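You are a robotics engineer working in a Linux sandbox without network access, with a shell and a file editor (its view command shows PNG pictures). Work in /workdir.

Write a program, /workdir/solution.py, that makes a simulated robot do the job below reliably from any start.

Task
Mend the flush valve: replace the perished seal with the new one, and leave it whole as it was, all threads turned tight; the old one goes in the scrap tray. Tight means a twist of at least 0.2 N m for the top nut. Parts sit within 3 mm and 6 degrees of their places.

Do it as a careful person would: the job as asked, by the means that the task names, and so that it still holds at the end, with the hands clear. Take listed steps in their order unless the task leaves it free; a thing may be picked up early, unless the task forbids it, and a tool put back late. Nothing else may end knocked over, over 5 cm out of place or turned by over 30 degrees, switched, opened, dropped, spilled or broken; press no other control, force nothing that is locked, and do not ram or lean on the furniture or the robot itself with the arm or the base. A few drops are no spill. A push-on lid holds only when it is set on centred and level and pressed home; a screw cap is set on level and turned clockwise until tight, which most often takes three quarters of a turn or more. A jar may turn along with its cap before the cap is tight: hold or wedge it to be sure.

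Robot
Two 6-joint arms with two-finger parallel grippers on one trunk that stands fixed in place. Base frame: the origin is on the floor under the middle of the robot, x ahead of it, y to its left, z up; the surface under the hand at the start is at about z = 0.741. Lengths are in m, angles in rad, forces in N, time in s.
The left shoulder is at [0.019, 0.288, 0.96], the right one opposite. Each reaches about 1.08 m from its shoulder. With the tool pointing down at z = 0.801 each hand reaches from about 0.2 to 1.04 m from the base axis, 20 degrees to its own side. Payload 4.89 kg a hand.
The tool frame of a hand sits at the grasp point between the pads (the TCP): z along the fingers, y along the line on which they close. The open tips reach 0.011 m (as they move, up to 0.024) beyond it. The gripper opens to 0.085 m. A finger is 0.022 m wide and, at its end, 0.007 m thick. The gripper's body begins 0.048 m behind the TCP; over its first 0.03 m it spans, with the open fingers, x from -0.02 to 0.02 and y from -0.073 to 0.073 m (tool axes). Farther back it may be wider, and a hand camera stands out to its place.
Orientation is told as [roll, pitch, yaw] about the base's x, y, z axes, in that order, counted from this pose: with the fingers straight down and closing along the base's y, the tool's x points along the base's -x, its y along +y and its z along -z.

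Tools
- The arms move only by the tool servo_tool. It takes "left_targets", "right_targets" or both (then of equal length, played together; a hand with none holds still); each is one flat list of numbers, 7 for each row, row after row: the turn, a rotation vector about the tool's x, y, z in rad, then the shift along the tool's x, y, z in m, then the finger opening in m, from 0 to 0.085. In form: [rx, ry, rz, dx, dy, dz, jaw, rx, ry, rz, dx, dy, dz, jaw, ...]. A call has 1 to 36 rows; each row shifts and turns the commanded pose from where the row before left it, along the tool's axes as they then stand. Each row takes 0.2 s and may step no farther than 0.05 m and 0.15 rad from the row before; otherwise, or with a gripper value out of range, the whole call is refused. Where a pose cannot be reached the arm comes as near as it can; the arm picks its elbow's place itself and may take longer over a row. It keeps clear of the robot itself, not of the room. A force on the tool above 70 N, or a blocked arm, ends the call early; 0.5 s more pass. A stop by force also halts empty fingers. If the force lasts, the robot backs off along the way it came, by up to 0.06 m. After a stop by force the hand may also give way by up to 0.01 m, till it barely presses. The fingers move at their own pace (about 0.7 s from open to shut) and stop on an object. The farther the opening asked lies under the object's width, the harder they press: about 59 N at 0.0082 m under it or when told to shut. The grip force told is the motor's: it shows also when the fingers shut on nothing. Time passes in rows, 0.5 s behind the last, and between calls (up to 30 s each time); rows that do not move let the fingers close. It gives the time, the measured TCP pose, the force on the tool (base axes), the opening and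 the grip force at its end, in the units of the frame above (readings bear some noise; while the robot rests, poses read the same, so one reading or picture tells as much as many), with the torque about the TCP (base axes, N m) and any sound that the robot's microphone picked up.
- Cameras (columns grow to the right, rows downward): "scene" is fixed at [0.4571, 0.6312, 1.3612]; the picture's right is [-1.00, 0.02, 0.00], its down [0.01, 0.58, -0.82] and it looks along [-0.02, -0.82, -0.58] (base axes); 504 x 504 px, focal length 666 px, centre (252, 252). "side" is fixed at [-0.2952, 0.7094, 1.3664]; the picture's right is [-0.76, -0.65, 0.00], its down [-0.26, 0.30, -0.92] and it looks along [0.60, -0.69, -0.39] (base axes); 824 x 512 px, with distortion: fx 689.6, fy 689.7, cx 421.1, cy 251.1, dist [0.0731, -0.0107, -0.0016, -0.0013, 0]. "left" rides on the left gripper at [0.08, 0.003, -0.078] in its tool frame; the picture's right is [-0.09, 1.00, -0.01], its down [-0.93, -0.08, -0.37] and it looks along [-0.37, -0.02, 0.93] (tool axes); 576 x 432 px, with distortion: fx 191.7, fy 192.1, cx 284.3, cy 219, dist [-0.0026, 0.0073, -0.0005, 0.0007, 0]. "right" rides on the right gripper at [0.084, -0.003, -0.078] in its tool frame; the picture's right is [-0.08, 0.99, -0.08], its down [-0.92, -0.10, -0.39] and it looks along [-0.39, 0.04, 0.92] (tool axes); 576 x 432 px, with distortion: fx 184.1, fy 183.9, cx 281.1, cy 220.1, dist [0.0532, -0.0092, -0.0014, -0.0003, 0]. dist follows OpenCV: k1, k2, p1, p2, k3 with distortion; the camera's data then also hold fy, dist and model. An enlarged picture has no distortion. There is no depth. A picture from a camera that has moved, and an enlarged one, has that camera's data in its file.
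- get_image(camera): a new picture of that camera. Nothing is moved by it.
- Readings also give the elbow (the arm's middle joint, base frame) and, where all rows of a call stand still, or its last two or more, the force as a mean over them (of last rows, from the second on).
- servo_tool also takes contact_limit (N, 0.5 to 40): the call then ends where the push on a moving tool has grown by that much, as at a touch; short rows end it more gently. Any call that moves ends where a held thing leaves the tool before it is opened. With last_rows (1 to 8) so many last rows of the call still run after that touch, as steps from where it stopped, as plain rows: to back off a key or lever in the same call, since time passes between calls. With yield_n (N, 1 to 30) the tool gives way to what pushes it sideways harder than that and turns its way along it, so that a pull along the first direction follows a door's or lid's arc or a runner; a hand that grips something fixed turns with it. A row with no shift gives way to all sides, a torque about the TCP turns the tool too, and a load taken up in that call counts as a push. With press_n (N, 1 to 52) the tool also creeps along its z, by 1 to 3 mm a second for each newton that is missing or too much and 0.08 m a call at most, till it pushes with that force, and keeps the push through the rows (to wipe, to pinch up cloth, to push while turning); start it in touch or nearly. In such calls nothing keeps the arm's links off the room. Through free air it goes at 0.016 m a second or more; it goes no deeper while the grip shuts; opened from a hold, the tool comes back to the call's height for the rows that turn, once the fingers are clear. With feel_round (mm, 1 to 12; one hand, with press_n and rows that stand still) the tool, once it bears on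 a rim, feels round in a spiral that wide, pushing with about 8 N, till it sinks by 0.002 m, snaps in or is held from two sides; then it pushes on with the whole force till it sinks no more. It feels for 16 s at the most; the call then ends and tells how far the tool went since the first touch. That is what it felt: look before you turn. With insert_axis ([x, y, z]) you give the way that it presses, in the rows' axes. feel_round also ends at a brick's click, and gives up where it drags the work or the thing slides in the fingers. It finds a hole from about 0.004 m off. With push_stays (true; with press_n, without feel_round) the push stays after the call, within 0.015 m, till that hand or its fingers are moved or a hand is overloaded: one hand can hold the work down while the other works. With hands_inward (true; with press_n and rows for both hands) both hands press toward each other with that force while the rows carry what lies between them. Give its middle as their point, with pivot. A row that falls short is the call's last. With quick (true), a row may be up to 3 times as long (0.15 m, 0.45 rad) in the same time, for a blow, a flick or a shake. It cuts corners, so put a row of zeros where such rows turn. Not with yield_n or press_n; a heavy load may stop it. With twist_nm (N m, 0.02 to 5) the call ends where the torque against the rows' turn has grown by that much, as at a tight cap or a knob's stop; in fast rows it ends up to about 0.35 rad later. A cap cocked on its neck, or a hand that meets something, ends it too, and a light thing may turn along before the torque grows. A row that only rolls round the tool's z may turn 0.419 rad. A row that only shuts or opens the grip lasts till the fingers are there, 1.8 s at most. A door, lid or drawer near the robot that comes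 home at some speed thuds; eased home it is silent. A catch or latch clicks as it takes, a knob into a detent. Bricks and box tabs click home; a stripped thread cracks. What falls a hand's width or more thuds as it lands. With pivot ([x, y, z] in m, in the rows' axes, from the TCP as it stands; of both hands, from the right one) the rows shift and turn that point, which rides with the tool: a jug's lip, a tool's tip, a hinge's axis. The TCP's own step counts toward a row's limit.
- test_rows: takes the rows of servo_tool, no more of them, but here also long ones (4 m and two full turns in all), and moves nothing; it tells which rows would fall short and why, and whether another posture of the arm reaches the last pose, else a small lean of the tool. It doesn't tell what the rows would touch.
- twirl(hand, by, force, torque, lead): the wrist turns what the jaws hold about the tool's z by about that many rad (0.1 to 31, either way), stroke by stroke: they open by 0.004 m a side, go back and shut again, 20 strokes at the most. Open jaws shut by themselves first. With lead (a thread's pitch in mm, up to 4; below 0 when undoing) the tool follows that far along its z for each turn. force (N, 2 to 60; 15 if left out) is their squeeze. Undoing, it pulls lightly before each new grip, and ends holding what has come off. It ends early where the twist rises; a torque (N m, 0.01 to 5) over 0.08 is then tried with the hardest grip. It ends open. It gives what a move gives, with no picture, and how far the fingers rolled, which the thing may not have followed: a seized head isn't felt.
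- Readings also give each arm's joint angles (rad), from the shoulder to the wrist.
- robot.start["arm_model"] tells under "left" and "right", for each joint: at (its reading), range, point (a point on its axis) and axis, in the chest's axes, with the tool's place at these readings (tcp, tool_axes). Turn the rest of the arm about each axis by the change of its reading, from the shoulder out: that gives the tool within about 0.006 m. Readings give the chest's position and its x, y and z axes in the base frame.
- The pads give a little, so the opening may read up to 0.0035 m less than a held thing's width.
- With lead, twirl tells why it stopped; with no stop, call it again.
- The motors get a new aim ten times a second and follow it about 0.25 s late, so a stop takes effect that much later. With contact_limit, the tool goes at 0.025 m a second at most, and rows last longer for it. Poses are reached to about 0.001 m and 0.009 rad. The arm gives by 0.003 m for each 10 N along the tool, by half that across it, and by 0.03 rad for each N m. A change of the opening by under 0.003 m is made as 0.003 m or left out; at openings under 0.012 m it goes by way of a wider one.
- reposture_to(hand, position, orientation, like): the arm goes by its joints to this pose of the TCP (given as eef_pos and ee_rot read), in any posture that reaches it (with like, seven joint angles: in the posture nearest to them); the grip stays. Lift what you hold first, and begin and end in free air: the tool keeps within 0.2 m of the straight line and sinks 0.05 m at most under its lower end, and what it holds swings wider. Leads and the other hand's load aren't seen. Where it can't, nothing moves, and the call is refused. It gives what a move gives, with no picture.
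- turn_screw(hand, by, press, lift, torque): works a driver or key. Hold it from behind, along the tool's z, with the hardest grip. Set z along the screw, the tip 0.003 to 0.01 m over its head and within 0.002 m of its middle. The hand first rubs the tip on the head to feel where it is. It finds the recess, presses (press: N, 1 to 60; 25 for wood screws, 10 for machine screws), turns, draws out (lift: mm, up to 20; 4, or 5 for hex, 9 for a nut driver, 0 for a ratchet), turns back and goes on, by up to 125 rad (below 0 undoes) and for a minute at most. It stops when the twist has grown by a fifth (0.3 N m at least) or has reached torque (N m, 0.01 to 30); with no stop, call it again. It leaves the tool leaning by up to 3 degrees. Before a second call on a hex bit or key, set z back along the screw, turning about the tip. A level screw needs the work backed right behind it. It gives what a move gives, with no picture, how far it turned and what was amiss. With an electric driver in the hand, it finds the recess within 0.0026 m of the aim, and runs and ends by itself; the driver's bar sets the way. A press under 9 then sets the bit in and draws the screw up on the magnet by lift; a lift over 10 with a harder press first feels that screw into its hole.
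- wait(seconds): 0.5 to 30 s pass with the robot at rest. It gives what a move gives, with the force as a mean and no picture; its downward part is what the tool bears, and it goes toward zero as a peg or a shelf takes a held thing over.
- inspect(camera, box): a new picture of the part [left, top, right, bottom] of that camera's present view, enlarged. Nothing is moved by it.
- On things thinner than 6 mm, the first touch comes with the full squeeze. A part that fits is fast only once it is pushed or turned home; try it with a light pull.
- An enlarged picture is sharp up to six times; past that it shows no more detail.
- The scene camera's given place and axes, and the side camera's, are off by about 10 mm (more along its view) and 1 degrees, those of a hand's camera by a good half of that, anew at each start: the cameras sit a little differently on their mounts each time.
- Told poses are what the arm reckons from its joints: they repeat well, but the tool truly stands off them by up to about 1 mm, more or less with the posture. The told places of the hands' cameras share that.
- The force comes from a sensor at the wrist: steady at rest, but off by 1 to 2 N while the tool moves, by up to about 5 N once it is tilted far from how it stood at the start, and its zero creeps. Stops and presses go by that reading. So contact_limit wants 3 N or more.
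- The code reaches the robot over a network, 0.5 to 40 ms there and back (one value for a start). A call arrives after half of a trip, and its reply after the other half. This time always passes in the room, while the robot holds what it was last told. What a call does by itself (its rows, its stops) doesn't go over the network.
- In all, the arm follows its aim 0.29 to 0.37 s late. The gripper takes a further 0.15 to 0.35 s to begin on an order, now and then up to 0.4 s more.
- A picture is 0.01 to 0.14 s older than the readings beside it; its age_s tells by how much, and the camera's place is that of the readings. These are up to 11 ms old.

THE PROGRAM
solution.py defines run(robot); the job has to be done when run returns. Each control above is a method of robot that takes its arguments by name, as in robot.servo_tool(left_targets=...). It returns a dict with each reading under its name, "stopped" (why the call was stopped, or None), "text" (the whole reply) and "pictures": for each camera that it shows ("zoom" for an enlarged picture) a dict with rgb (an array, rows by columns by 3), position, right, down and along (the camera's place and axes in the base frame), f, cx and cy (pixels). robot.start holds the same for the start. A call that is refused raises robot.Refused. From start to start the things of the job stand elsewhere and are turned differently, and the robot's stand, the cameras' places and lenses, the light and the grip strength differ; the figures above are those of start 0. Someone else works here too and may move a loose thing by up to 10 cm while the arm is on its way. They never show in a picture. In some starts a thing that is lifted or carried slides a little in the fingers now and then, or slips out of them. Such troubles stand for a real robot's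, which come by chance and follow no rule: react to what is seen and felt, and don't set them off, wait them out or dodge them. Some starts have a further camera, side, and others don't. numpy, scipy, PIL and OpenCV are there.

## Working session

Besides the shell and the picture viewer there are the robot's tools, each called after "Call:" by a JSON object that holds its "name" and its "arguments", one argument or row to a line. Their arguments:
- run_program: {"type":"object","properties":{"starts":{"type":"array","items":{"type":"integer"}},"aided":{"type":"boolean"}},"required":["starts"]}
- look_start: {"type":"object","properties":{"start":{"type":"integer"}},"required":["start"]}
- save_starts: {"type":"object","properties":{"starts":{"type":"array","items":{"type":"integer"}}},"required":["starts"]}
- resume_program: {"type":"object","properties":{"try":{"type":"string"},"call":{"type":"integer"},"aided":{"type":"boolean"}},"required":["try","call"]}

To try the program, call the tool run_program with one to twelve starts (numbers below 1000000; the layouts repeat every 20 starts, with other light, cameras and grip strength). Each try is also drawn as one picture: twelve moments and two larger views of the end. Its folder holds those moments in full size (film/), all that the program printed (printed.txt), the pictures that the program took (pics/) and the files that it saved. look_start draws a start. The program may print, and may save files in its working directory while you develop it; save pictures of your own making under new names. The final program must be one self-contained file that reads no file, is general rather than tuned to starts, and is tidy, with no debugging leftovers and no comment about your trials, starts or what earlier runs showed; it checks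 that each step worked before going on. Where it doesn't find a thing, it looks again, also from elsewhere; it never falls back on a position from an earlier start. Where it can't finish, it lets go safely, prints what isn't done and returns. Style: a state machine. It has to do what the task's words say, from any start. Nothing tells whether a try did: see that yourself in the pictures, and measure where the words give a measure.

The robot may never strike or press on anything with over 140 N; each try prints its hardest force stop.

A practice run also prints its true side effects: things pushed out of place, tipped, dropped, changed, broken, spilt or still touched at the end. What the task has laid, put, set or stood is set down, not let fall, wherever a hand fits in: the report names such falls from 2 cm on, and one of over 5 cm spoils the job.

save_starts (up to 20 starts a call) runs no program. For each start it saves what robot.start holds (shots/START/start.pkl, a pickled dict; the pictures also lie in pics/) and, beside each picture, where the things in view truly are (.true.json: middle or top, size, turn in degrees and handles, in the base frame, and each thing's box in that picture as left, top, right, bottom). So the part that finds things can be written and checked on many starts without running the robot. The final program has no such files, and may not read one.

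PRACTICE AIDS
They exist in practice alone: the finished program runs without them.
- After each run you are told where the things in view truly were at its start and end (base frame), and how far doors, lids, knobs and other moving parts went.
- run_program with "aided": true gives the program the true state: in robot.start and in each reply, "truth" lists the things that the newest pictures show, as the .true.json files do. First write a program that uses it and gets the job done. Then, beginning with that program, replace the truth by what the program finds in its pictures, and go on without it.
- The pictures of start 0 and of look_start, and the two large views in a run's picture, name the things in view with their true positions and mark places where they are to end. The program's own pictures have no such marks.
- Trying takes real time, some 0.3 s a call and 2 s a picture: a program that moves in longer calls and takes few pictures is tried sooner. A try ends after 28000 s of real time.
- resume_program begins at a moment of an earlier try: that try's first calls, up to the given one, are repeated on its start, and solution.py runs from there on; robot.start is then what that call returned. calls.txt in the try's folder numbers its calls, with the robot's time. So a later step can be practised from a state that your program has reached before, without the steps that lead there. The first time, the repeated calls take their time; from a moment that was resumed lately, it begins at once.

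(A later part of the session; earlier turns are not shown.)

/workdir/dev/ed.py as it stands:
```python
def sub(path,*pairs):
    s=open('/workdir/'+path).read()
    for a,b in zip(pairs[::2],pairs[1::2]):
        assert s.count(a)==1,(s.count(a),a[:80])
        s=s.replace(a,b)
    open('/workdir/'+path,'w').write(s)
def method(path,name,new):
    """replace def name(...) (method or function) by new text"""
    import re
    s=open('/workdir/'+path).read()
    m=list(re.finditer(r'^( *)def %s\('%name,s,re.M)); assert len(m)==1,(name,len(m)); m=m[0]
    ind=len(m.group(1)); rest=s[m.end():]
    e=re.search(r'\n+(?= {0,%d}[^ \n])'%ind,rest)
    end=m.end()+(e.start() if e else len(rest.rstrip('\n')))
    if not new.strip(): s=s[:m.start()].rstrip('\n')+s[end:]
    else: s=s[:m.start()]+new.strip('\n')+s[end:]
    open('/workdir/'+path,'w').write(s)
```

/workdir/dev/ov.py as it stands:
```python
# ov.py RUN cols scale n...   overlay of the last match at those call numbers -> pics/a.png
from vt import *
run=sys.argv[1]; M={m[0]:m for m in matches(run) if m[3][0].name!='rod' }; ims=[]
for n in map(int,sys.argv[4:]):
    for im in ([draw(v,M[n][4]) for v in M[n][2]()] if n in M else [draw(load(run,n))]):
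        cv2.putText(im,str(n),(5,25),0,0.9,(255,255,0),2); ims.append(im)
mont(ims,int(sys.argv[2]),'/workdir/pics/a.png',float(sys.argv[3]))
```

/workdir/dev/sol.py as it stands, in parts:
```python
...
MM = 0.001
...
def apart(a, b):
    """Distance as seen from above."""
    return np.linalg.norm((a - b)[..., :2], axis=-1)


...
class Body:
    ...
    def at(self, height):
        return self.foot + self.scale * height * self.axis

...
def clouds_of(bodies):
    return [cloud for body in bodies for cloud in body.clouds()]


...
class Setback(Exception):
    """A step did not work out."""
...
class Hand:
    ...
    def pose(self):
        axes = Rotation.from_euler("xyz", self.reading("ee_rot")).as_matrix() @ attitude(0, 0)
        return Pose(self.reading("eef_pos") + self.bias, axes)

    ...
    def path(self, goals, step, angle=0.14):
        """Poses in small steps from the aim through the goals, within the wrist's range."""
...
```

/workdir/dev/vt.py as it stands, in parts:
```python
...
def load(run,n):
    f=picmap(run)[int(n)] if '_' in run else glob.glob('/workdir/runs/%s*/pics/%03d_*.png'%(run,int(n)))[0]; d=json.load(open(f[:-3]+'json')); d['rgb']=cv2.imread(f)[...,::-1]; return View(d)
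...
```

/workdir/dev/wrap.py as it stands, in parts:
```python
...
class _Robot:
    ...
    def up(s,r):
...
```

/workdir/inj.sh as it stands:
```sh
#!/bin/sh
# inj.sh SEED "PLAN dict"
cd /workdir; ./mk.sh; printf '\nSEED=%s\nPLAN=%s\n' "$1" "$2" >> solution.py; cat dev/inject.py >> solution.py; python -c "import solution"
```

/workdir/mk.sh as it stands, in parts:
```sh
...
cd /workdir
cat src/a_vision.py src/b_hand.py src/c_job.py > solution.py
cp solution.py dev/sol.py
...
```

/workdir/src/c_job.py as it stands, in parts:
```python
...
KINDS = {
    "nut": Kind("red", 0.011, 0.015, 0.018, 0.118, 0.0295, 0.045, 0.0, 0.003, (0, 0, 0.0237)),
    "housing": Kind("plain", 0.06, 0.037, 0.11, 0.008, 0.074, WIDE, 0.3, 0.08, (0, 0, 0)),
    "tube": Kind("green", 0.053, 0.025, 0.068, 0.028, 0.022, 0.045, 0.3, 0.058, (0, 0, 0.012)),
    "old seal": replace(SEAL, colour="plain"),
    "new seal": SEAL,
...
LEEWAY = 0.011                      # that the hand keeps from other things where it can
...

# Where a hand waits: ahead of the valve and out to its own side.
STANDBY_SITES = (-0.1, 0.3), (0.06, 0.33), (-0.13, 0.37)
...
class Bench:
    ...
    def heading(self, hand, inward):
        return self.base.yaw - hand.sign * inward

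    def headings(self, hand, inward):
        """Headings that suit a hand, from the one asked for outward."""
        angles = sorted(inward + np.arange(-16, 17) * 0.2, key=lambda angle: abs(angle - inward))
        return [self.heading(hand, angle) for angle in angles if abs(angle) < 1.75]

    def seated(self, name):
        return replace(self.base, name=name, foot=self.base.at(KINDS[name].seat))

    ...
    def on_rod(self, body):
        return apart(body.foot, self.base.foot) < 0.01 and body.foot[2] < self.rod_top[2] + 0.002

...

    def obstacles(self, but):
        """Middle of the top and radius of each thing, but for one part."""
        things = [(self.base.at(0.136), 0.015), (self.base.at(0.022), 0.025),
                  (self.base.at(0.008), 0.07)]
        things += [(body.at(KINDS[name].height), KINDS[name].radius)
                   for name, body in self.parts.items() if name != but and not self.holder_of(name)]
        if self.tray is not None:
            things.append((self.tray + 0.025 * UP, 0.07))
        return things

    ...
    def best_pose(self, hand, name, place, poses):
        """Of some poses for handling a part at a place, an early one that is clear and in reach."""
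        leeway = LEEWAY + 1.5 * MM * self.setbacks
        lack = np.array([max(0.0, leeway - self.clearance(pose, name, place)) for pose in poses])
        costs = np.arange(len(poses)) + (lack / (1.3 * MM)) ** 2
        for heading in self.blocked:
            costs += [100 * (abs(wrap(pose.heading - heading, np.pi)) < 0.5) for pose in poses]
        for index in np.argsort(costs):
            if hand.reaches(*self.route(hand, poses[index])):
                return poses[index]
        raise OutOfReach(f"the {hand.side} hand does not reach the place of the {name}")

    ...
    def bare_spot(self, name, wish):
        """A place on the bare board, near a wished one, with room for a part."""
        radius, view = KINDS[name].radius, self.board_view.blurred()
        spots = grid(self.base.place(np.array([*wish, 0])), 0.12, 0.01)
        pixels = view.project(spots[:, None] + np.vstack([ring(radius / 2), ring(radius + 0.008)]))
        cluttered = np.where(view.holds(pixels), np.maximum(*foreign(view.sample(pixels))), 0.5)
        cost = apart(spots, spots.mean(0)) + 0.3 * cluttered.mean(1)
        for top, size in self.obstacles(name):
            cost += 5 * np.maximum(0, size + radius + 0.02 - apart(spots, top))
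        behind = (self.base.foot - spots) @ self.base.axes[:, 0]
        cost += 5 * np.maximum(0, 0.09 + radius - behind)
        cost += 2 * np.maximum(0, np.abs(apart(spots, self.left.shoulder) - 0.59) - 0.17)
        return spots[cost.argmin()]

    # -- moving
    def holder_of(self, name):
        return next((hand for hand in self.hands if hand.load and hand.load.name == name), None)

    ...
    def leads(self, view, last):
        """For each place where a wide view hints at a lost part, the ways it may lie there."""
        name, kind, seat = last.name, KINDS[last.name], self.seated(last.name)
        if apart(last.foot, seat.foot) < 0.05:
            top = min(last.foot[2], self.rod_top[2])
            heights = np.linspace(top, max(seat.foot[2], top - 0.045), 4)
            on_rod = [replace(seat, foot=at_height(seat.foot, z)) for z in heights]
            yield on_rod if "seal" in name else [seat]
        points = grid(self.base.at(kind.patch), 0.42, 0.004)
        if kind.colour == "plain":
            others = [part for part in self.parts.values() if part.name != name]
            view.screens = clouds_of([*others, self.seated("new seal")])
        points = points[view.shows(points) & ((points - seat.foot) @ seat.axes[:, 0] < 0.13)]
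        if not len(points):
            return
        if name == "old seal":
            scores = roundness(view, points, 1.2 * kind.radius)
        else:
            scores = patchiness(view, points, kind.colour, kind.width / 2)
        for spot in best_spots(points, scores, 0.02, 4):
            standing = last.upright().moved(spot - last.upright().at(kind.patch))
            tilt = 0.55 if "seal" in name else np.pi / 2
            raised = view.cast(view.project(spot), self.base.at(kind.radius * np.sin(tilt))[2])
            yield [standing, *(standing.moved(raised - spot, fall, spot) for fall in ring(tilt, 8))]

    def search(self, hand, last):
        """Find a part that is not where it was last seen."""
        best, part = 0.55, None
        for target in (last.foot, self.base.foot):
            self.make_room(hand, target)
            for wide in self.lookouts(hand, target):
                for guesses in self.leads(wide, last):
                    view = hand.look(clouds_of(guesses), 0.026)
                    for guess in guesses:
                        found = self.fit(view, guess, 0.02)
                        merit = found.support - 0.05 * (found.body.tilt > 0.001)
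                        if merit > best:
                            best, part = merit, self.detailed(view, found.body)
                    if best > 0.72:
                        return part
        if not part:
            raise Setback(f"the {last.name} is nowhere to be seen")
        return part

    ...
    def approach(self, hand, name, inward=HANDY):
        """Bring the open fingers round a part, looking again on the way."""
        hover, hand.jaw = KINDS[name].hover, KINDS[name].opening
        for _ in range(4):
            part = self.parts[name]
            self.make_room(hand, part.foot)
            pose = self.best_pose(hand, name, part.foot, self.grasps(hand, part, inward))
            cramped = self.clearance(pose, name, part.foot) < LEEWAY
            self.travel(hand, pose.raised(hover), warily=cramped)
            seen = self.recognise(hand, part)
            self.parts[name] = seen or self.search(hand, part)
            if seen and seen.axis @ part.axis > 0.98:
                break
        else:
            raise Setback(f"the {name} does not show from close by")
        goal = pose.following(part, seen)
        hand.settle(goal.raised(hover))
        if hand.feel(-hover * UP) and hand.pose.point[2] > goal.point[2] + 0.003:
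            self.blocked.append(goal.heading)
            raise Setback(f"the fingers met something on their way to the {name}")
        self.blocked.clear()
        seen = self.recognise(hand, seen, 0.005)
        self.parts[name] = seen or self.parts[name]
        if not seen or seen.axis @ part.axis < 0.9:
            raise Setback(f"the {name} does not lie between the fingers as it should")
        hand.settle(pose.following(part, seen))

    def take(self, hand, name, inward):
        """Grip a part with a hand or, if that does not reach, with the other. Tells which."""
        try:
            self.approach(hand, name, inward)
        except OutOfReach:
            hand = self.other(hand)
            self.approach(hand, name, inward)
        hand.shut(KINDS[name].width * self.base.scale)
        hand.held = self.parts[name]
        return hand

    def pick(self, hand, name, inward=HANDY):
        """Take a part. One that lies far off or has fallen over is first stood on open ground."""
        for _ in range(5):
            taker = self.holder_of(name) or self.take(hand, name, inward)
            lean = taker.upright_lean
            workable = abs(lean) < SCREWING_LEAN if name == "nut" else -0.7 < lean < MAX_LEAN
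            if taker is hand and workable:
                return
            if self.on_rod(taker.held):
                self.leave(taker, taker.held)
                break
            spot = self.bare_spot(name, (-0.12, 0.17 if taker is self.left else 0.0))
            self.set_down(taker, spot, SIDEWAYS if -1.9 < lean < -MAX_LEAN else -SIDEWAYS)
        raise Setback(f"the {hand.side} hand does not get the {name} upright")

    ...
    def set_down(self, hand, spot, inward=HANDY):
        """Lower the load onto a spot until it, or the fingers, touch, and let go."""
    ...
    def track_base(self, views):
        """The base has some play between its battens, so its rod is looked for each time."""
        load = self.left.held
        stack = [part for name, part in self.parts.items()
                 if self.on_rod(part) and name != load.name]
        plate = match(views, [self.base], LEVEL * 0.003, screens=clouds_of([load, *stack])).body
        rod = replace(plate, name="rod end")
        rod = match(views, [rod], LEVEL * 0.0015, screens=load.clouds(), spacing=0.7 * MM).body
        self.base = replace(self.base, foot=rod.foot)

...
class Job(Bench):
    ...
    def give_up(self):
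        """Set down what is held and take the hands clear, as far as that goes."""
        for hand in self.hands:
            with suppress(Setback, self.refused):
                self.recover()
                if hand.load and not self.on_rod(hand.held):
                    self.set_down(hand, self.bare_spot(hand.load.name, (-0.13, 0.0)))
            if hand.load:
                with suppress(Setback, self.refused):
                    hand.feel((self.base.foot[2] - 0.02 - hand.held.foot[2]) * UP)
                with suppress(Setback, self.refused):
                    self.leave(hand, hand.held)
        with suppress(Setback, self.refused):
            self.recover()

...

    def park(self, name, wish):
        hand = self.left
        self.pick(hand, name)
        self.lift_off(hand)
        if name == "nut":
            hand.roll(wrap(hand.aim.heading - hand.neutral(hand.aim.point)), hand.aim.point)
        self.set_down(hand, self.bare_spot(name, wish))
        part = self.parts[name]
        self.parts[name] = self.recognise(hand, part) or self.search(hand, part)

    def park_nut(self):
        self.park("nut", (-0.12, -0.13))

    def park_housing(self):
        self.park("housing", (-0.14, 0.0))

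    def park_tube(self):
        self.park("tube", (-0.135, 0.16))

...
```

```bash
cd /workdir/dev; python ov.py 024_start54 3 0.8 516 524 532 540 545 553; cp ../pics/a.png ../pics/b.png; python ov.py 024_start57 3 0.7 248 250 255 258 259; cd ..;  L=$(grep -n "INJECTED" runs/024_start58/log.txt | tail -1 | cut -d: -f1); sed -n "$((L-3)),\$p" runs/024_start58/log.txt | grep -v " pic left$\|stand_by\|r attempt\|r let_go" | cut -c1-170 | head -90
```

```text
445 l let_go/set_jaw t583 [502.2 136.3 925.1] F[0.1 -0.2 -0.1] M0.00 g39.2   heard: thud {top nut [498 307 768] y77 t180}
446 l _release/lift t585 [501.8 136.5 975.2] F[-0.4 0.3 -0.4] M-0.01 g39.2  
447 l _release/set_jaw t586 [501.8 136.5 975.2] F[-0.4 0.1 -0.9] M-0.02 g11.2  
!! SETBACK Setback('INJECTED')
== recover t586 real 1036
449 l attempt/recover t589 [501.8 136.5 975.2] F[-0.4 0.1 -0.9] M-0.02 g11.2  
450 l let_go/set_jaw t590 [501.8 136.5 975.2] F[-0.4 0.1 -0.9] M-0.02 g45.2  
451 l let_go/set_jaw t591 [501.8 136.5 975.2] F[-0.4 0.1 -0.9] M-0.02 g45.2  
458 l _travel/travel t599 [493.4 142.0 989.2] F[0.5 -0.7 1.0] M0.03 g45.2  
   match fit nut sup 1.00 d[4.2 2.8 1.8] tilt 0.0 ERR[-0.8 -0.4 2.5] ttilt 180
   match fit nut sup 1.00 d[-0.0 0.0 0.0] tilt 0.0 ERR[-0.2 0.3 0.7] ttilt 180
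   match fit nut sup 0.66 d[6.2 -0.5 -0.3] tilt 61.4 ERR[-2.2 -3.2 10.1] ttilt 180
   match fit nut sup 0.69 d[-0.2 0.3 0.0] tilt 61.4 ERR[-1.9 -2.2 8.1] ttilt 180
   match fit nut sup 0.93 d[8.7 6.5 -1.3] tilt 120.9 ERR[0.0 0.3 0.7] ttilt 180
   match fit nut sup 0.72 d[-0.2 -0.2 0.0] tilt 120.9 ERR[-2.0 -2.0 7.1] ttilt 180
   match fit nut sup 0.58 d[2.1 5.7 3.5] tilt 104.6 ERR[-3.1 -0.9 7.6] ttilt 180
   match fit nut sup 0.58 d[4.9 8.0 -14.7] tilt 65.7 ERR[1.5 3.5 -5.0] ttilt 180
   match fit nut sup 0.56 d[4.2 3.7 -6.1] tilt 90.0 ERR[-0.1 0.2 0.2] ttilt 180
   match fit nut sup 0.89 d[2.2 1.9 -8.8] tilt 59.4 ERR[-1.0 -1.0 1.8] ttilt 180
   match fit nut sup 0.73 d[-0.1 -0.3 0.0] tilt 59.4 ERR[-2.9 -3.4 8.1] ttilt 180
== start_nut t599 real 1049
463 l _travel/travel t603 [489.9 315.9 835.3] F[1.0 -0.0 0.8] M0.03 g45.2  
   match fit nut sup 0.98 d[-1.3 -0.1 1.3] tilt 180.0 ERR[-1.5 0.2 1.9] ttilt 180
   match fit nut sup 1.00 d[0.3 -0.3 0.0] tilt 180.0 ERR[-0.3 -1.2 0.9] ttilt 180
465 l approach/settle t604 [490.9 314.0 836.0] F[0.3 -0.6 0.8] M0.08 g45.2  
466 l approach/settle t605 [490.0 314.2 836.0] F[0.3 -0.1 1.3] M0.02 g45.2  
467 l approach/feel t608 [489.9 314.5 787.0] F[0.8 0.2 1.5] M0.00 g45.2 TOUCH 
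   match fit nut sup 0.87 d[0.1 -0.1 0.5] tilt 180.0 ERR[-0.2 -1.3 1.3] ttilt 180
   match fit nut sup 0.90 d[-0.1 -0.1 0.0] tilt 180.0 ERR[0.5 -2.3 0.9] ttilt 180
469 l approach/settle t609 [490.5 314.0 787.3] F[-0.9 2.6 3.9] M0.11 g45.6  
470 l approach/settle t610 [490.8 314.0 787.2] F[-3.2 6.3 6.2] M0.17 g45.6  
471 l shut/set_jaw t612 [490.3 315.9 790.8] F[-3.3 10.3 12.1] M0.25 g28.0   {top nut [498 307 769] y75 t176}
473 l _travel/travel t620 [386.9 183.4 833.3] F[-0.8 -0.7 0.3] M0.20 g28.0   {top nut [387 162 822] y-178 t89}
474 l _travel/travel t620 [386.9 183.5 833.4] F[-0.8 -0.5 0.1] M0.20 g28.0  
   match review_load nut sup 0.79 d[-0.4 0.4 -0.7] tilt 89.2 ERR[-0.1 -0.1 -3.0] ttilt 89
476 l _travel/travel t622 [387.3 183.6 828.3] F[-0.5 -1.0 0.3] M0.13 g28.0   {top nut [387 162 817] y-178 t90}
477 l set_down/feel t625 [387.5 182.9 785.2] F[-1.0 -1.0 1.3] M0.22 g28.0 TOUCH  {top nut [387 161 774] y-178 t90}
478 l let_go/set_jaw t626 [387.5 183.0 785.2] F[-0.7 -0.7 1.0] M0.18 g40.4   {top nut [382 161 774] y-178 t90}
479 l leave/lift t628 [386.6 182.6 835.3] F[-1.2 -0.9 0.6] M0.20 g40.4  
481 l _travel/travel t632 [387.4 161.0 845.4] F[-0.1 0.4 0.2] M-0.01 g45.6  
   match fit nut sup 1.00 d[-7.3 0.5 0.1] tilt 89.6 ERR[-0.2 0.9 0.3] ttilt 90
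   match fit nut sup 1.00 d[-0.0 -0.0 0.0] tilt 89.6 ERR[-0.2 1.0 0.1] ttilt 90
483 l approach/settle t633 [380.3 162.1 844.6] F[-0.1 0.8 0.4] M0.01 g45.6  
484 l approach/settle t634 [381.1 162.4 844.7] F[0.1 0.8 0.1] M0.00 g45.6  
485 l approach/feel t637 [381.6 162.0 794.8] F[-0.1 0.3 0.9] M0.00 g45.6  
   match fit nut sup 1.00 d[0.1 -0.4 0.7] tilt 89.6 ERR[-0.1 0.6 0.8] ttilt 90
   match fit nut sup 1.00 d[-0.0 0.1 0.0] tilt 89.6 ERR[-0.1 1.1 0.1] ttilt 90
487 l approach/settle t638 [380.5 162.2 794.8] F[0.5 0.5 0.9] M0.00 g45.6  
488 l shut/set_jaw t640 [380.6 162.2 794.8] F[0.3 0.6 0.9] M0.00 g27.2  
490 l _travel/travel t644 [384.9 162.7 935.1] F[0.0 0.3 0.2] M-0.02 g11.6 LEFT  heard: thud {top nut [384 163 774] y110 t90}
!! SETBACK Setback('the left hand was stopped: stopped in row 20 (left hand): the held thing left the tool; the commanded pose is now the measured one')
== recover t644 real 1121
492 l attempt/recover t647 [384.9 162.7 935.1] F[-0.1 0.4 -0.0] M-0.01 g11.6  
493 l let_go/set_jaw t649 [384.9 162.7 935.1] F[-0.1 0.4 -0.0] M-0.01 g45.2  
494 l let_go/set_jaw t650 [384.9 162.7 935.1] F[-0.1 0.4 0.0] M-0.01 g45.2  
499 l _travel/travel t655 [385.2 168.7 990.3] F[0.5 -0.2 0.4] M-0.02 g45.2  
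   match fit nut sup 0.91 d[3.1 -0.7 -0.6] tilt 90.0 ERR[0.7 -0.0 -0.3] ttilt 90
   match fit nut sup 0.91 d[-0.1 0.1 0.0] tilt 90.0 ERR[0.5 0.1 0.1] ttilt 90
   match fit nut sup 0.93 d[0.5 6.4 -1.9] tilt 90.0 ERR[1.1 -0.3 -1.6] ttilt 90
   match fit nut sup 0.93 d[-0.0 0.0 0.0] tilt 90.0 ERR[0.6 0.1 0.1] ttilt 90
   match fit nut sup 0.98 d[-2.5 4.6 -1.2] tilt 90.0 ERR[-0.2 -0.5 -1.0] ttilt 90
   match fit nut sup 0.97 d[-0.0 -0.0 0.0] tilt 90.0 ERR[-0.5 -0.3 0.1] ttilt 90
   match fit nut sup 1.00 d[0.3 -2.5 -0.8] tilt 90.0 ERR[-0.3 -0.5 -0.6] ttilt 90
   match fit nut sup 0.97 d[-0.0 0.0 0.0] tilt 90.0 ERR[-0.5 -0.3 0.1] ttilt 90
== start_nut t655 real 1130
503 l _travel/travel t659 [372.9 159.3 840.9] F[0.5 1.5 1.0] M-0.10 g45.2  
   match fit nut sup 0.97 d[0.2 -0.4 0.7] tilt 90.0 ERR[-0.4 -0.4 0.8] ttilt 90
   match fit nut sup 0.98 d[-0.0 0.0 0.0] tilt 90.0 ERR[0.4 -0.0 0.1] ttilt 90
505 l approach/settle t660 [373.9 159.5 841.9] F[0.4 1.0 0.7] M-0.07 g45.2  
506 l approach/settle t661 [373.0 159.6 841.0] F[0.6 1.3 1.5] M-0.09 g45.2  
507 l approach/feel t664 [373.0 159.6 791.0] F[0.1 1.4 1.5] M-0.10 g45.2  
   match fit nut sup 0.63 d[1.5 0.5 0.3] tilt 90.0 ERR[2.0 0.4 0.4] ttilt 90
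   match fit nut sup 0.71 d[3.2 0.4 -1.2] tilt 86.5 ERR[3.6 0.6 -0.6] ttilt 90
   match fit nut sup 0.63 d[0.0 -0.0 0.0] tilt 90.0 ERR[2.8 0.5 0.1] ttilt 90
509 l approach/settle t665 [375.9 160.1 791.3] F[0.6 1.2 1.1] M-0.06 g45.2  
510 l approach/settle t666 [376.0 159.7 791.9] F[0.6 1.2 1.7] M-0.09 g45.2  
511 l shut/set_jaw t668 [376.0 159.7 791.9] F[0.5 1.1 1.7] M-0.07 g27.6  
513 l _travel/travel t675 [388.5 179.1 824.8] F[-0.6 -1.1 -0.0] M0.20 g27.2   {top nut [388 161 817] y104 t3}
   match review_load nut sup 0.57 d[0.4 0.2 1.3] tilt 0.8 ERR[-0.3 0.4 -2.4] ttilt 3
   match review_load nut sup 0.69 d[0.2 -4.5 -4.8] tilt 8.4 ERR[-0.4 -2.9 -8.6] ttilt 3
515 l _travel/travel t677 [389.2 180.3 935.2] F[-1.1 -1.4 0.1] M0.20 g11.2 LEFT  heard: thud {top nut [391 271 768] y-103 t180}
!! SETBACK Setback('the left hand was stopped: stopped in row 8 (left hand): the held thing left the tool; the commanded pose is now the measured one')
== recover t677 real 1157
517 l attempt/recover t680 [389.1 180.3 935.2] F[-1.0 -1.3 0.1] M0.20 g11.6  
518 l let_go/set_jaw t681 [389.1 180.3 935.2] F[-1.0 -1.4 0.0] M0.19 g45.6  
519 l let_go/set_jaw t682 [389.1 180.3 935.2] F[-1.1 -1.3 0.0] M0.20 g45.6  
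524 l _travel/travel t690 [379.9 165.6 989.8] F[0.0 -0.4 0.7] M0.03 g45.2  
   match fit nut sup 1.00 d[5.8 3.4 0.8] tilt 0.0 ERR[-0.2 0.2 1.5] ttilt 180
   match fit nut sup 1.00 d[0.0 0.1 0.0] tilt 0.0 ERR[0.1 0.4 0.7] ttilt 180
   match fit nut sup 0.78 d[6.6 -0.2 -7.2] tilt 60.5 ERR[-0.9 -0.9 3.2] ttilt 180
```

View /workdir/pics/b.png

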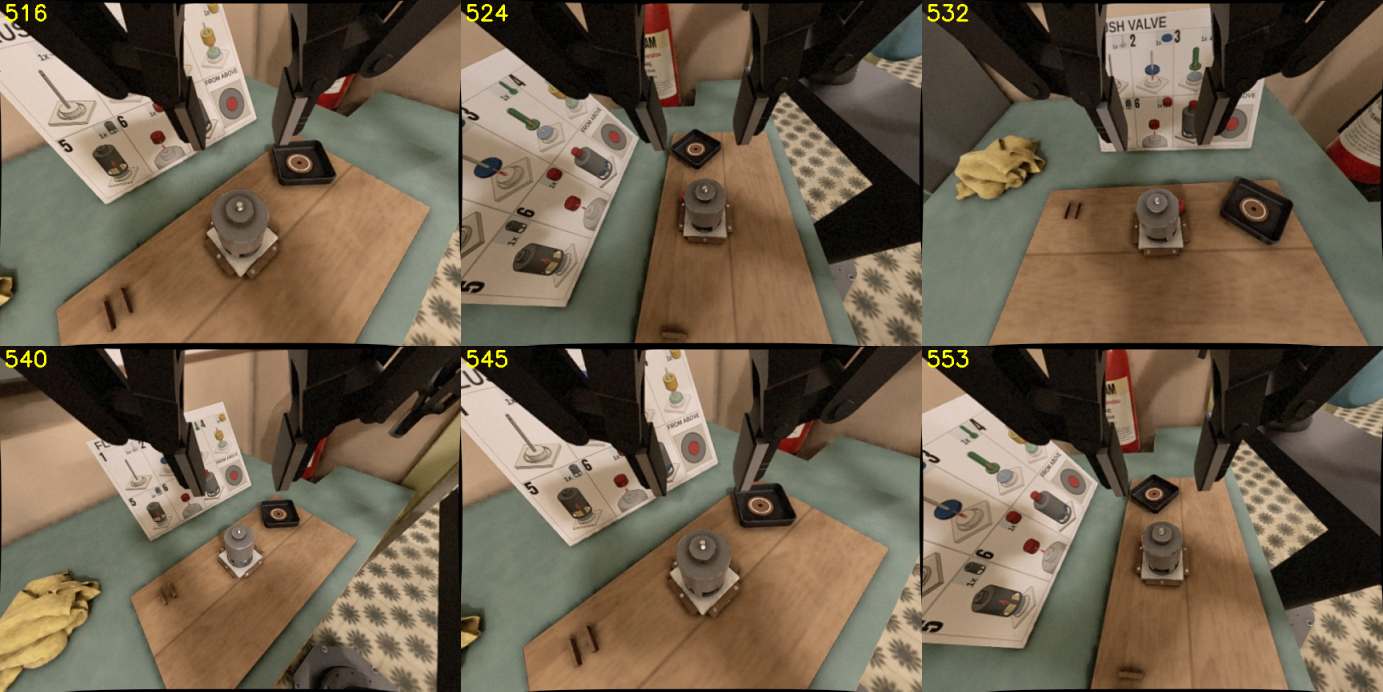

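View /workdir/pics/a.png

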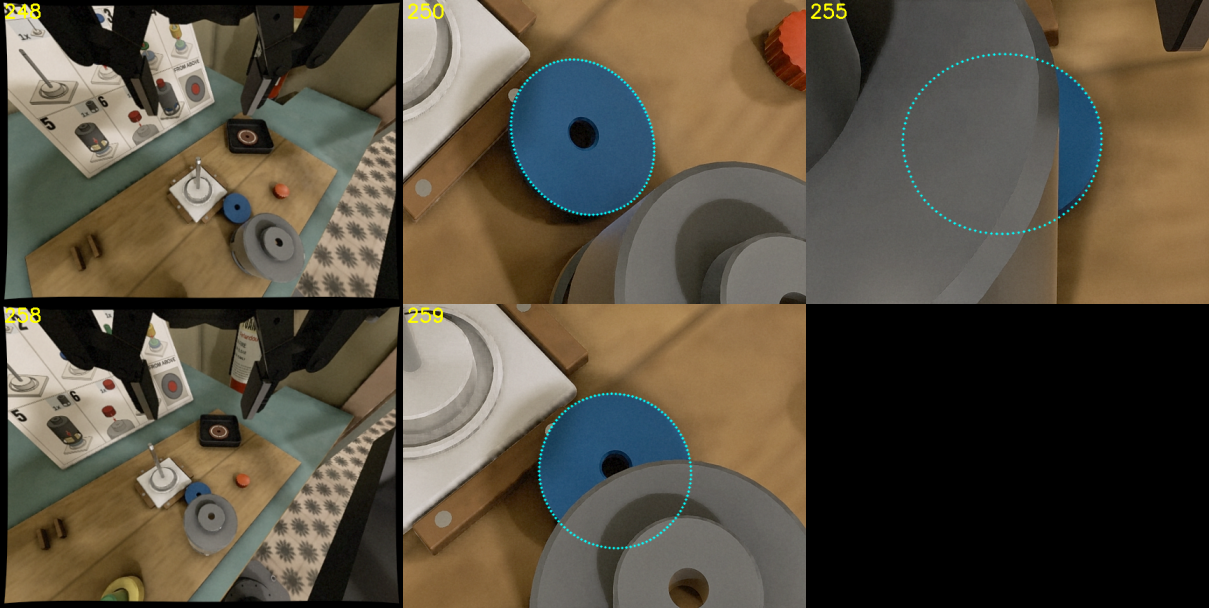

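```bash
cd /workdir; L=$(grep -n "^524 l" runs/024_start58/log.txt | tail -1 | cut -d: -f1); sed -n "$L,\$p" runs/024_start58/log.txt | grep "{top nut\|SETBACK\|review_load\|shut" | cut -c1-170 | head -60
```

```text
535 l shut/set_jaw t702 [391.8 280.1 786.3] F[-0.0 -0.6 0.5] M0.07 g27.6  
537 l _travel/travel t710 [388.5 180.1 900.2] F[-1.0 -1.0 0.8] M0.21 g27.6   {top nut [388 162 891] y-2 t90}
538 l _travel/travel t712 [388.5 180.1 830.5] F[-0.4 -1.3 0.0] M0.18 g27.6   {top nut [388 162 822] y-2 t90}
   match review_load nut sup 1.00 d[-0.0 0.2 0.6] tilt 89.6 ERR[-0.1 0.9 -2.2] ttilt 90
540 l _travel/travel t713 [388.7 179.9 824.7] F[-0.9 -0.6 0.4] M0.25 g27.6   {top nut [388 162 816] y1 t91}
541 l set_down/feel t716 [388.9 179.9 782.8] F[-1.1 -1.6 1.7] M0.25 g27.6 TOUCH  {top nut [389 162 774] y1 t91}
542 l let_go/set_jaw t717 [388.9 179.9 782.8] F[-1.2 -1.1 0.7] M0.26 g40.0   {top nut [388 162 774] y-4 t90}
553 l shut/set_jaw t732 [388.9 163.3 794.5] F[-0.1 0.3 0.7] M0.00 g27.2  
555 l _travel/travel t734 [389.1 163.7 935.1] F[0.2 0.2 0.5] M0.00 g12.0 LEFT  heard: thud {top nut [391 163 774] y-2 t90}
!! SETBACK Setback('the left hand was stopped: stopped in row 9 (left hand): the held thing left the tool; the commanded pose is now the measured one')
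578 l shut/set_jaw t765 [390.2 164.0 794.5] F[0.1 1.2 -0.0] M0.01 g27.2  
580 l _travel/travel t773 [387.5 164.0 839.1] F[0.7 0.5 -0.4] M0.02 g27.2   {top nut [388 165 818] y-157 t91}
   match review_load nut sup 0.95 d[0.0 -0.1 0.1] tilt 90.6 ERR[-0.5 -1.6 0.8] ttilt 91
582 l _travel/travel t774 [387.5 164.0 834.1] F[-0.3 0.5 0.5] M0.01 g27.2   {top nut [388 165 813] y-157 t91}
583 l set_down/feel t777 [387.7 164.0 794.4] F[-0.1 0.7 1.0] M0.01 g27.2 TOUCH  {top nut [388 165 773] y-158 t90}
595 l shut/set_jaw t790 [387.3 164.5 795.6] F[-0.2 0.5 1.1] M-0.01 g27.2  
597 l _travel/travel t792 [386.1 164.2 840.7] F[0.2 0.8 0.0] M-0.02 g27.2   {top nut [386 164 819] y-157 t90}
   match review_load nut sup 0.95 d[-0.5 -0.6 0.4] tilt 90.1 ERR[0.2 -0.9 0.7] ttilt 90
599 l _travel/travel t793 [386.9 164.4 835.6] F[-0.5 0.4 -0.0] M0.00 g27.2   {top nut [387 165 814] y-157 t90}
600 l set_down/feel t796 [386.8 164.8 795.3] F[-0.2 0.6 0.4] M-0.01 g27.2 TOUCH  {top nut [387 165 773] y-157 t90}
610 l shut/set_jaw t807 [386.0 163.4 794.4] F[-0.0 0.4 1.0] M0.01 g27.2  
612 l _travel/travel t809 [385.9 162.5 839.8] F[-0.4 0.8 0.0] M-0.03 g27.2   {top nut [386 164 819] y-157 t90}
   match review_load nut sup 0.95 d[-0.9 -1.0 0.3] tilt 90.1 ERR[-0.3 -1.7 0.7] ttilt 90
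614 l _travel/travel t810 [387.0 162.7 834.6] F[-0.1 0.6 0.0] M0.00 g27.2   {top nut [387 164 813] y-157 t90}
615 l set_down/feel t813 [387.0 163.4 794.3] F[0.0 0.5 1.0] M0.02 g27.2 TOUCH  {top nut [387 164 773] y-157 t90}
626 l shut/set_jaw t825 [387.3 163.6 794.5] F[0.1 0.4 0.2] M0.01 g27.2  
628 l _travel/travel t827 [387.8 164.5 838.8] F[-0.1 0.8 -0.2] M-0.01 g27.2   {top nut [387 165 818] y-158 t90}
   match review_load nut sup 0.95 d[-0.4 0.1 0.3] tilt 90.1 ERR[0.3 -1.0 0.7] ttilt 90
630 l _travel/travel t828 [387.8 163.6 833.9] F[0.3 0.5 0.3] M0.02 g27.2   {top nut [388 164 813] y-158 t90}
631 l set_down/feel t831 [387.5 163.8 794.2] F[0.5 0.4 1.0] M0.01 g27.2 TOUCH  {top nut [388 165 773] y-158 t90}
643 l shut/set_jaw t844 [387.7 164.0 794.5] F[-0.2 0.1 0.4] M0.00 g27.2  
645 l _travel/travel t846 [387.1 163.6 840.2] F[0.1 0.4 -0.1] M-0.03 g27.2   {top nut [387 165 819] y-158 t90}
   match review_load nut sup 0.95 d[-0.1 0.3 -0.3] tilt 90.4 ERR[-0.2 -1.4 0.5] ttilt 90
647 l _travel/travel t847 [387.2 162.4 834.9] F[0.3 0.6 -0.1] M0.01 g27.2   {top nut [387 164 814] y-158 t90}
648 l set_down/feel t850 [387.6 162.7 794.5] F[0.1 0.6 1.5] M0.00 g27.2 TOUCH  {top nut [387 164 773] y-158 t90}
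!! SETBACK Setback('the left hand does not get the nut upright')
665 l shut/set_jaw t871 [387.6 162.9 795.1] F[0.6 1.0 0.3] M0.00 g27.2  
667 l _travel/travel t873 [388.0 163.5 840.4] F[-0.1 0.5 0.5] M-0.02 g27.2   {top nut [388 165 818] y-158 t90}
   match review_load nut sup 0.97 d[-0.2 0.1 -0.1] tilt 90.2 ERR[-0.6 -1.4 1.3] ttilt 90
669 l _travel/travel t874 [388.1 163.4 835.5] F[0.3 0.9 0.2] M0.01 g27.2   {top nut [388 165 814] y-158 t90}
670 l set_down/feel t877 [388.2 163.3 795.0] F[-0.3 -0.1 0.7] M0.01 g27.2 TOUCH  {top nut [388 165 773] y-158 t90}
682 l shut/set_jaw t890 [387.6 163.2 794.5] F[0.4 0.6 0.6] M0.01 g26.8  
684 l _travel/travel t892 [387.7 162.0 839.8] F[-0.2 0.7 -0.3] M0.00 g26.8   {top nut [387 164 818] y-158 t89}
   match review_load nut sup 0.95 d[-0.5 -0.3 -0.1] tilt 90.0 ERR[0.2 -1.7 1.3] ttilt 89
686 l _travel/travel t894 [387.7 162.1 834.4] F[0.3 0.5 0.6] M0.02 g26.8   {top nut [387 164 813] y-158 t89}
687 l set_down/feel t896 [387.8 162.0 794.7] F[0.1 0.3 0.1] M0.00 g26.8 TOUCH  {top nut [388 164 773] y-158 t90}
696 l shut/set_jaw t906 [387.4 162.4 794.7] F[0.5 0.3 0.6] M0.02 g27.2  
698 l _travel/travel t908 [387.0 163.3 840.1] F[0.0 0.5 0.1] M-0.01 g27.2   {top nut [387 165 819] y-157 t90}
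   match review_load nut sup 0.97 d[-0.5 -0.0 -0.1] tilt 90.3 ERR[-0.4 -1.8 0.3] ttilt 90
700 l _travel/travel t909 [387.7 163.1 835.0] F[0.2 0.1 0.2] M0.00 g27.2   {top nut [388 165 814] y-157 t89}
701 l set_down/feel t912 [387.4 163.3 794.5] F[0.8 -0.2 0.5] M0.02 g27.2 TOUCH  {top nut [387 165 773] y-157 t90}
712 l shut/set_jaw t924 [387.4 163.2 794.4] F[-0.2 0.8 0.5] M0.02 g27.2  
714 l _travel/travel t926 [388.3 163.2 839.1] F[0.3 0.7 0.2] M0.00 g27.2   {top nut [388 165 818] y-158 t90}
   match review_load nut sup 0.90 d[-0.2 0.1 -0.1] tilt 90.2 ERR[-0.2 -1.6 0.7] ttilt 90
716 l _travel/travel t927 [388.2 163.2 834.3] F[0.4 0.5 -0.1] M0.00 g27.2   {top nut [388 165 813] y-158 t90}
717 l set_down/feel t930 [388.1 163.4 794.2] F[0.6 0.0 0.9] M0.01 g27.2 TOUCH  {top nut [388 165 773] y-158 t90}
727 l shut/set_jaw t941 [387.0 163.9 794.9] F[-0.1 0.0 0.5] M0.02 g26.8  
729 l _travel/travel t942 [386.5 162.9 840.4] F[-0.0 0.7 0.2] M-0.03 g26.8   {top nut [387 164 819] y-158 t90}
   match review_load nut sup 0.95 d[-0.4 -0.2 -0.2] tilt 90.5 ERR[-0.4 -1.3 0.4] ttilt 90
731 l _travel/travel t944 [387.6 163.1 835.2] F[0.6 -0.2 -0.1] M-0.01 g26.8   {top nut [388 164 813] y-158 t90}
```

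```bash
cd /workdir; cat > /tmp/e.py <<'EOF'
import sys; sys.path.insert(0,'/workdir/dev')
from ed import *
sub('src/c_job.py',
'''        leeway = LEEWAY + 1.5 * MM * self.setbacks
''','''        leeway = LEEWAY + 1.5 * MM * (self.setbacks % 4)
''',
'''        return [self.heading(hand, angle) for angle in angles if abs(angle) < 1.75]
''','''        span = 2.35 if self.blocked else 1.75
        return [self.heading(hand, angle) for angle in angles if abs(angle) < span]
''',
'''            cost += 5 * np.maximum(0, size + radius + 0.02 - apart(spots, top))
        behind = (self.base.foot - spots) @ self.base.axes[:, 0]
        cost += 5 * np.maximum(0, 0.09 + radius - behind)
''','''            cost += 5 * np.maximum(0, size + radius + 0.02 - apart(spots, top))
        for part in self.parts_but(name):
            cost += 2 * np.maximum(0, 0.075 - self.room_between(name, spots, part))
        behind = (self.base.foot - spots) @ self.base.axes[:, 0]
        cost += 5 * np.maximum(0, min(0.09 + radius, -wish[0]) - behind)
''',
'''    def obstacles(self, but):
''','''    def parts_but(self, name):
        return [part for part in self.parts.values()
                if part.name != name and not self.holder_of(part.name)]

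    @staticmethod
    def room_between(name, place, part):
        return apart(place, part.foot) - KINDS[name].radius - KINDS[part.name].radius

    def obstacles(self, but):
''',
'''        things += [(body.at(KINDS[name].height), KINDS[name].radius)
                   for name, body in self.parts.items() if name != but and not self.holder_of(name)]
''','''        things += [(part.at(KINDS[part.name].height), KINDS[part.name].radius)
                   for part in self.parts_but(but)]
''',
'''            others = [part for part in self.parts.values() if part.name != name]
            view.screens = clouds_of([*others, self.seated("new seal")])
''','''            view.screens = clouds_of([*self.parts_but(name), self.seated("new seal")])
''',
'''        stack = [part for name, part in self.parts.items()
                 if self.on_rod(part) and name != load.name]
''','''        stack = filter(self.on_rod, self.parts_but(load.name))
''',
'''    def search(self, hand, last):
        """Find a part that is not where it was last seen."""
        best, part = 0.55, None
        for target in (last.foot, self.base.foot):
''','''    def search(self, first, last):
        """Find a part that is not where it was last seen, with one hand first."""
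        best, part, valve = 0.55, None, self.base.foot
        for hand, target in ((first, last.foot), (self.other(first), valve), (first, valve)):
''',
'''    def take(self, hand, name, inward):
        """Grip a part with a hand or, if that does not reach, with the other. Tells which."""
        try:
''','''    def clear_round(self, name):
        """Move taller parts away from one that they crowd."""
        for other in ("housing", "tube"):
            part = self.parts[other]
            if (KINDS[other].height > KINDS[name].height and not self.on_rod(part)
                    and self.room_between(name, self.parts[name].foot, part) < 0.035):
                self.pick(self.left, other)
                self.set_down(self.left, self.bare_spot(other, PARKING[other]))

    def take(self, hand, name, inward):
        """Grip a part with a hand or, if that does not reach, with the other. Tells which."""
        if self.setbacks:
            self.clear_round(name)
        try:
''',
'''            spot = self.bare_spot(name, (-0.12, 0.17 if taker is self.left else 0.0))
''','''            spot = self.bare_spot(name, OPEN_GROUND[taker.side])
''',
'''self.bare_spot(hand.load.name, (-0.13, 0.0)))''','''self.bare_spot(hand.load.name, OPEN_GROUND[hand.side]))''',
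'''# Where a hand waits: ahead''','''# Wished places on the board, ahead of the valve and to its left: for parts to wait, and for
# each hand to stand a part up.
PARKING = {"nut": (-0.12, -0.13), "housing": (-0.14, 0.0), "tube": (-0.135, 0.16)}
OPEN_GROUND = {"left": (-0.06, 0.18), "right": (-0.12, 0.0)}

# Where a hand waits: ahead''',
'''    def park(self, name, wish):''','''    def park(self, name):''',
'''self.bare_spot(name, wish))''','''self.bare_spot(name, PARKING[name]))''',
'''self.park("nut", (-0.12, -0.13))''','''self.park("nut")''',
'''self.park("housing", (-0.14, 0.0))''','''self.park("housing")''',
'''self.park("tube", (-0.135, 0.16))''','''self.park("tube")''',
'''        else:
            raise Setback(f"the {name} does not show from close by")
''','''        else:
            self.blocked.append(pose.heading)
            raise Setback(f"the {name} does not show from close by")
''')
EOF
python /tmp/e.py; ./inj.sh 7 "{'start_seal@':1,'seat_seal*':1,'fit_tube':'nat','fit_housing':'nat','start_nut@':1}"
```

```text
(no output)
```

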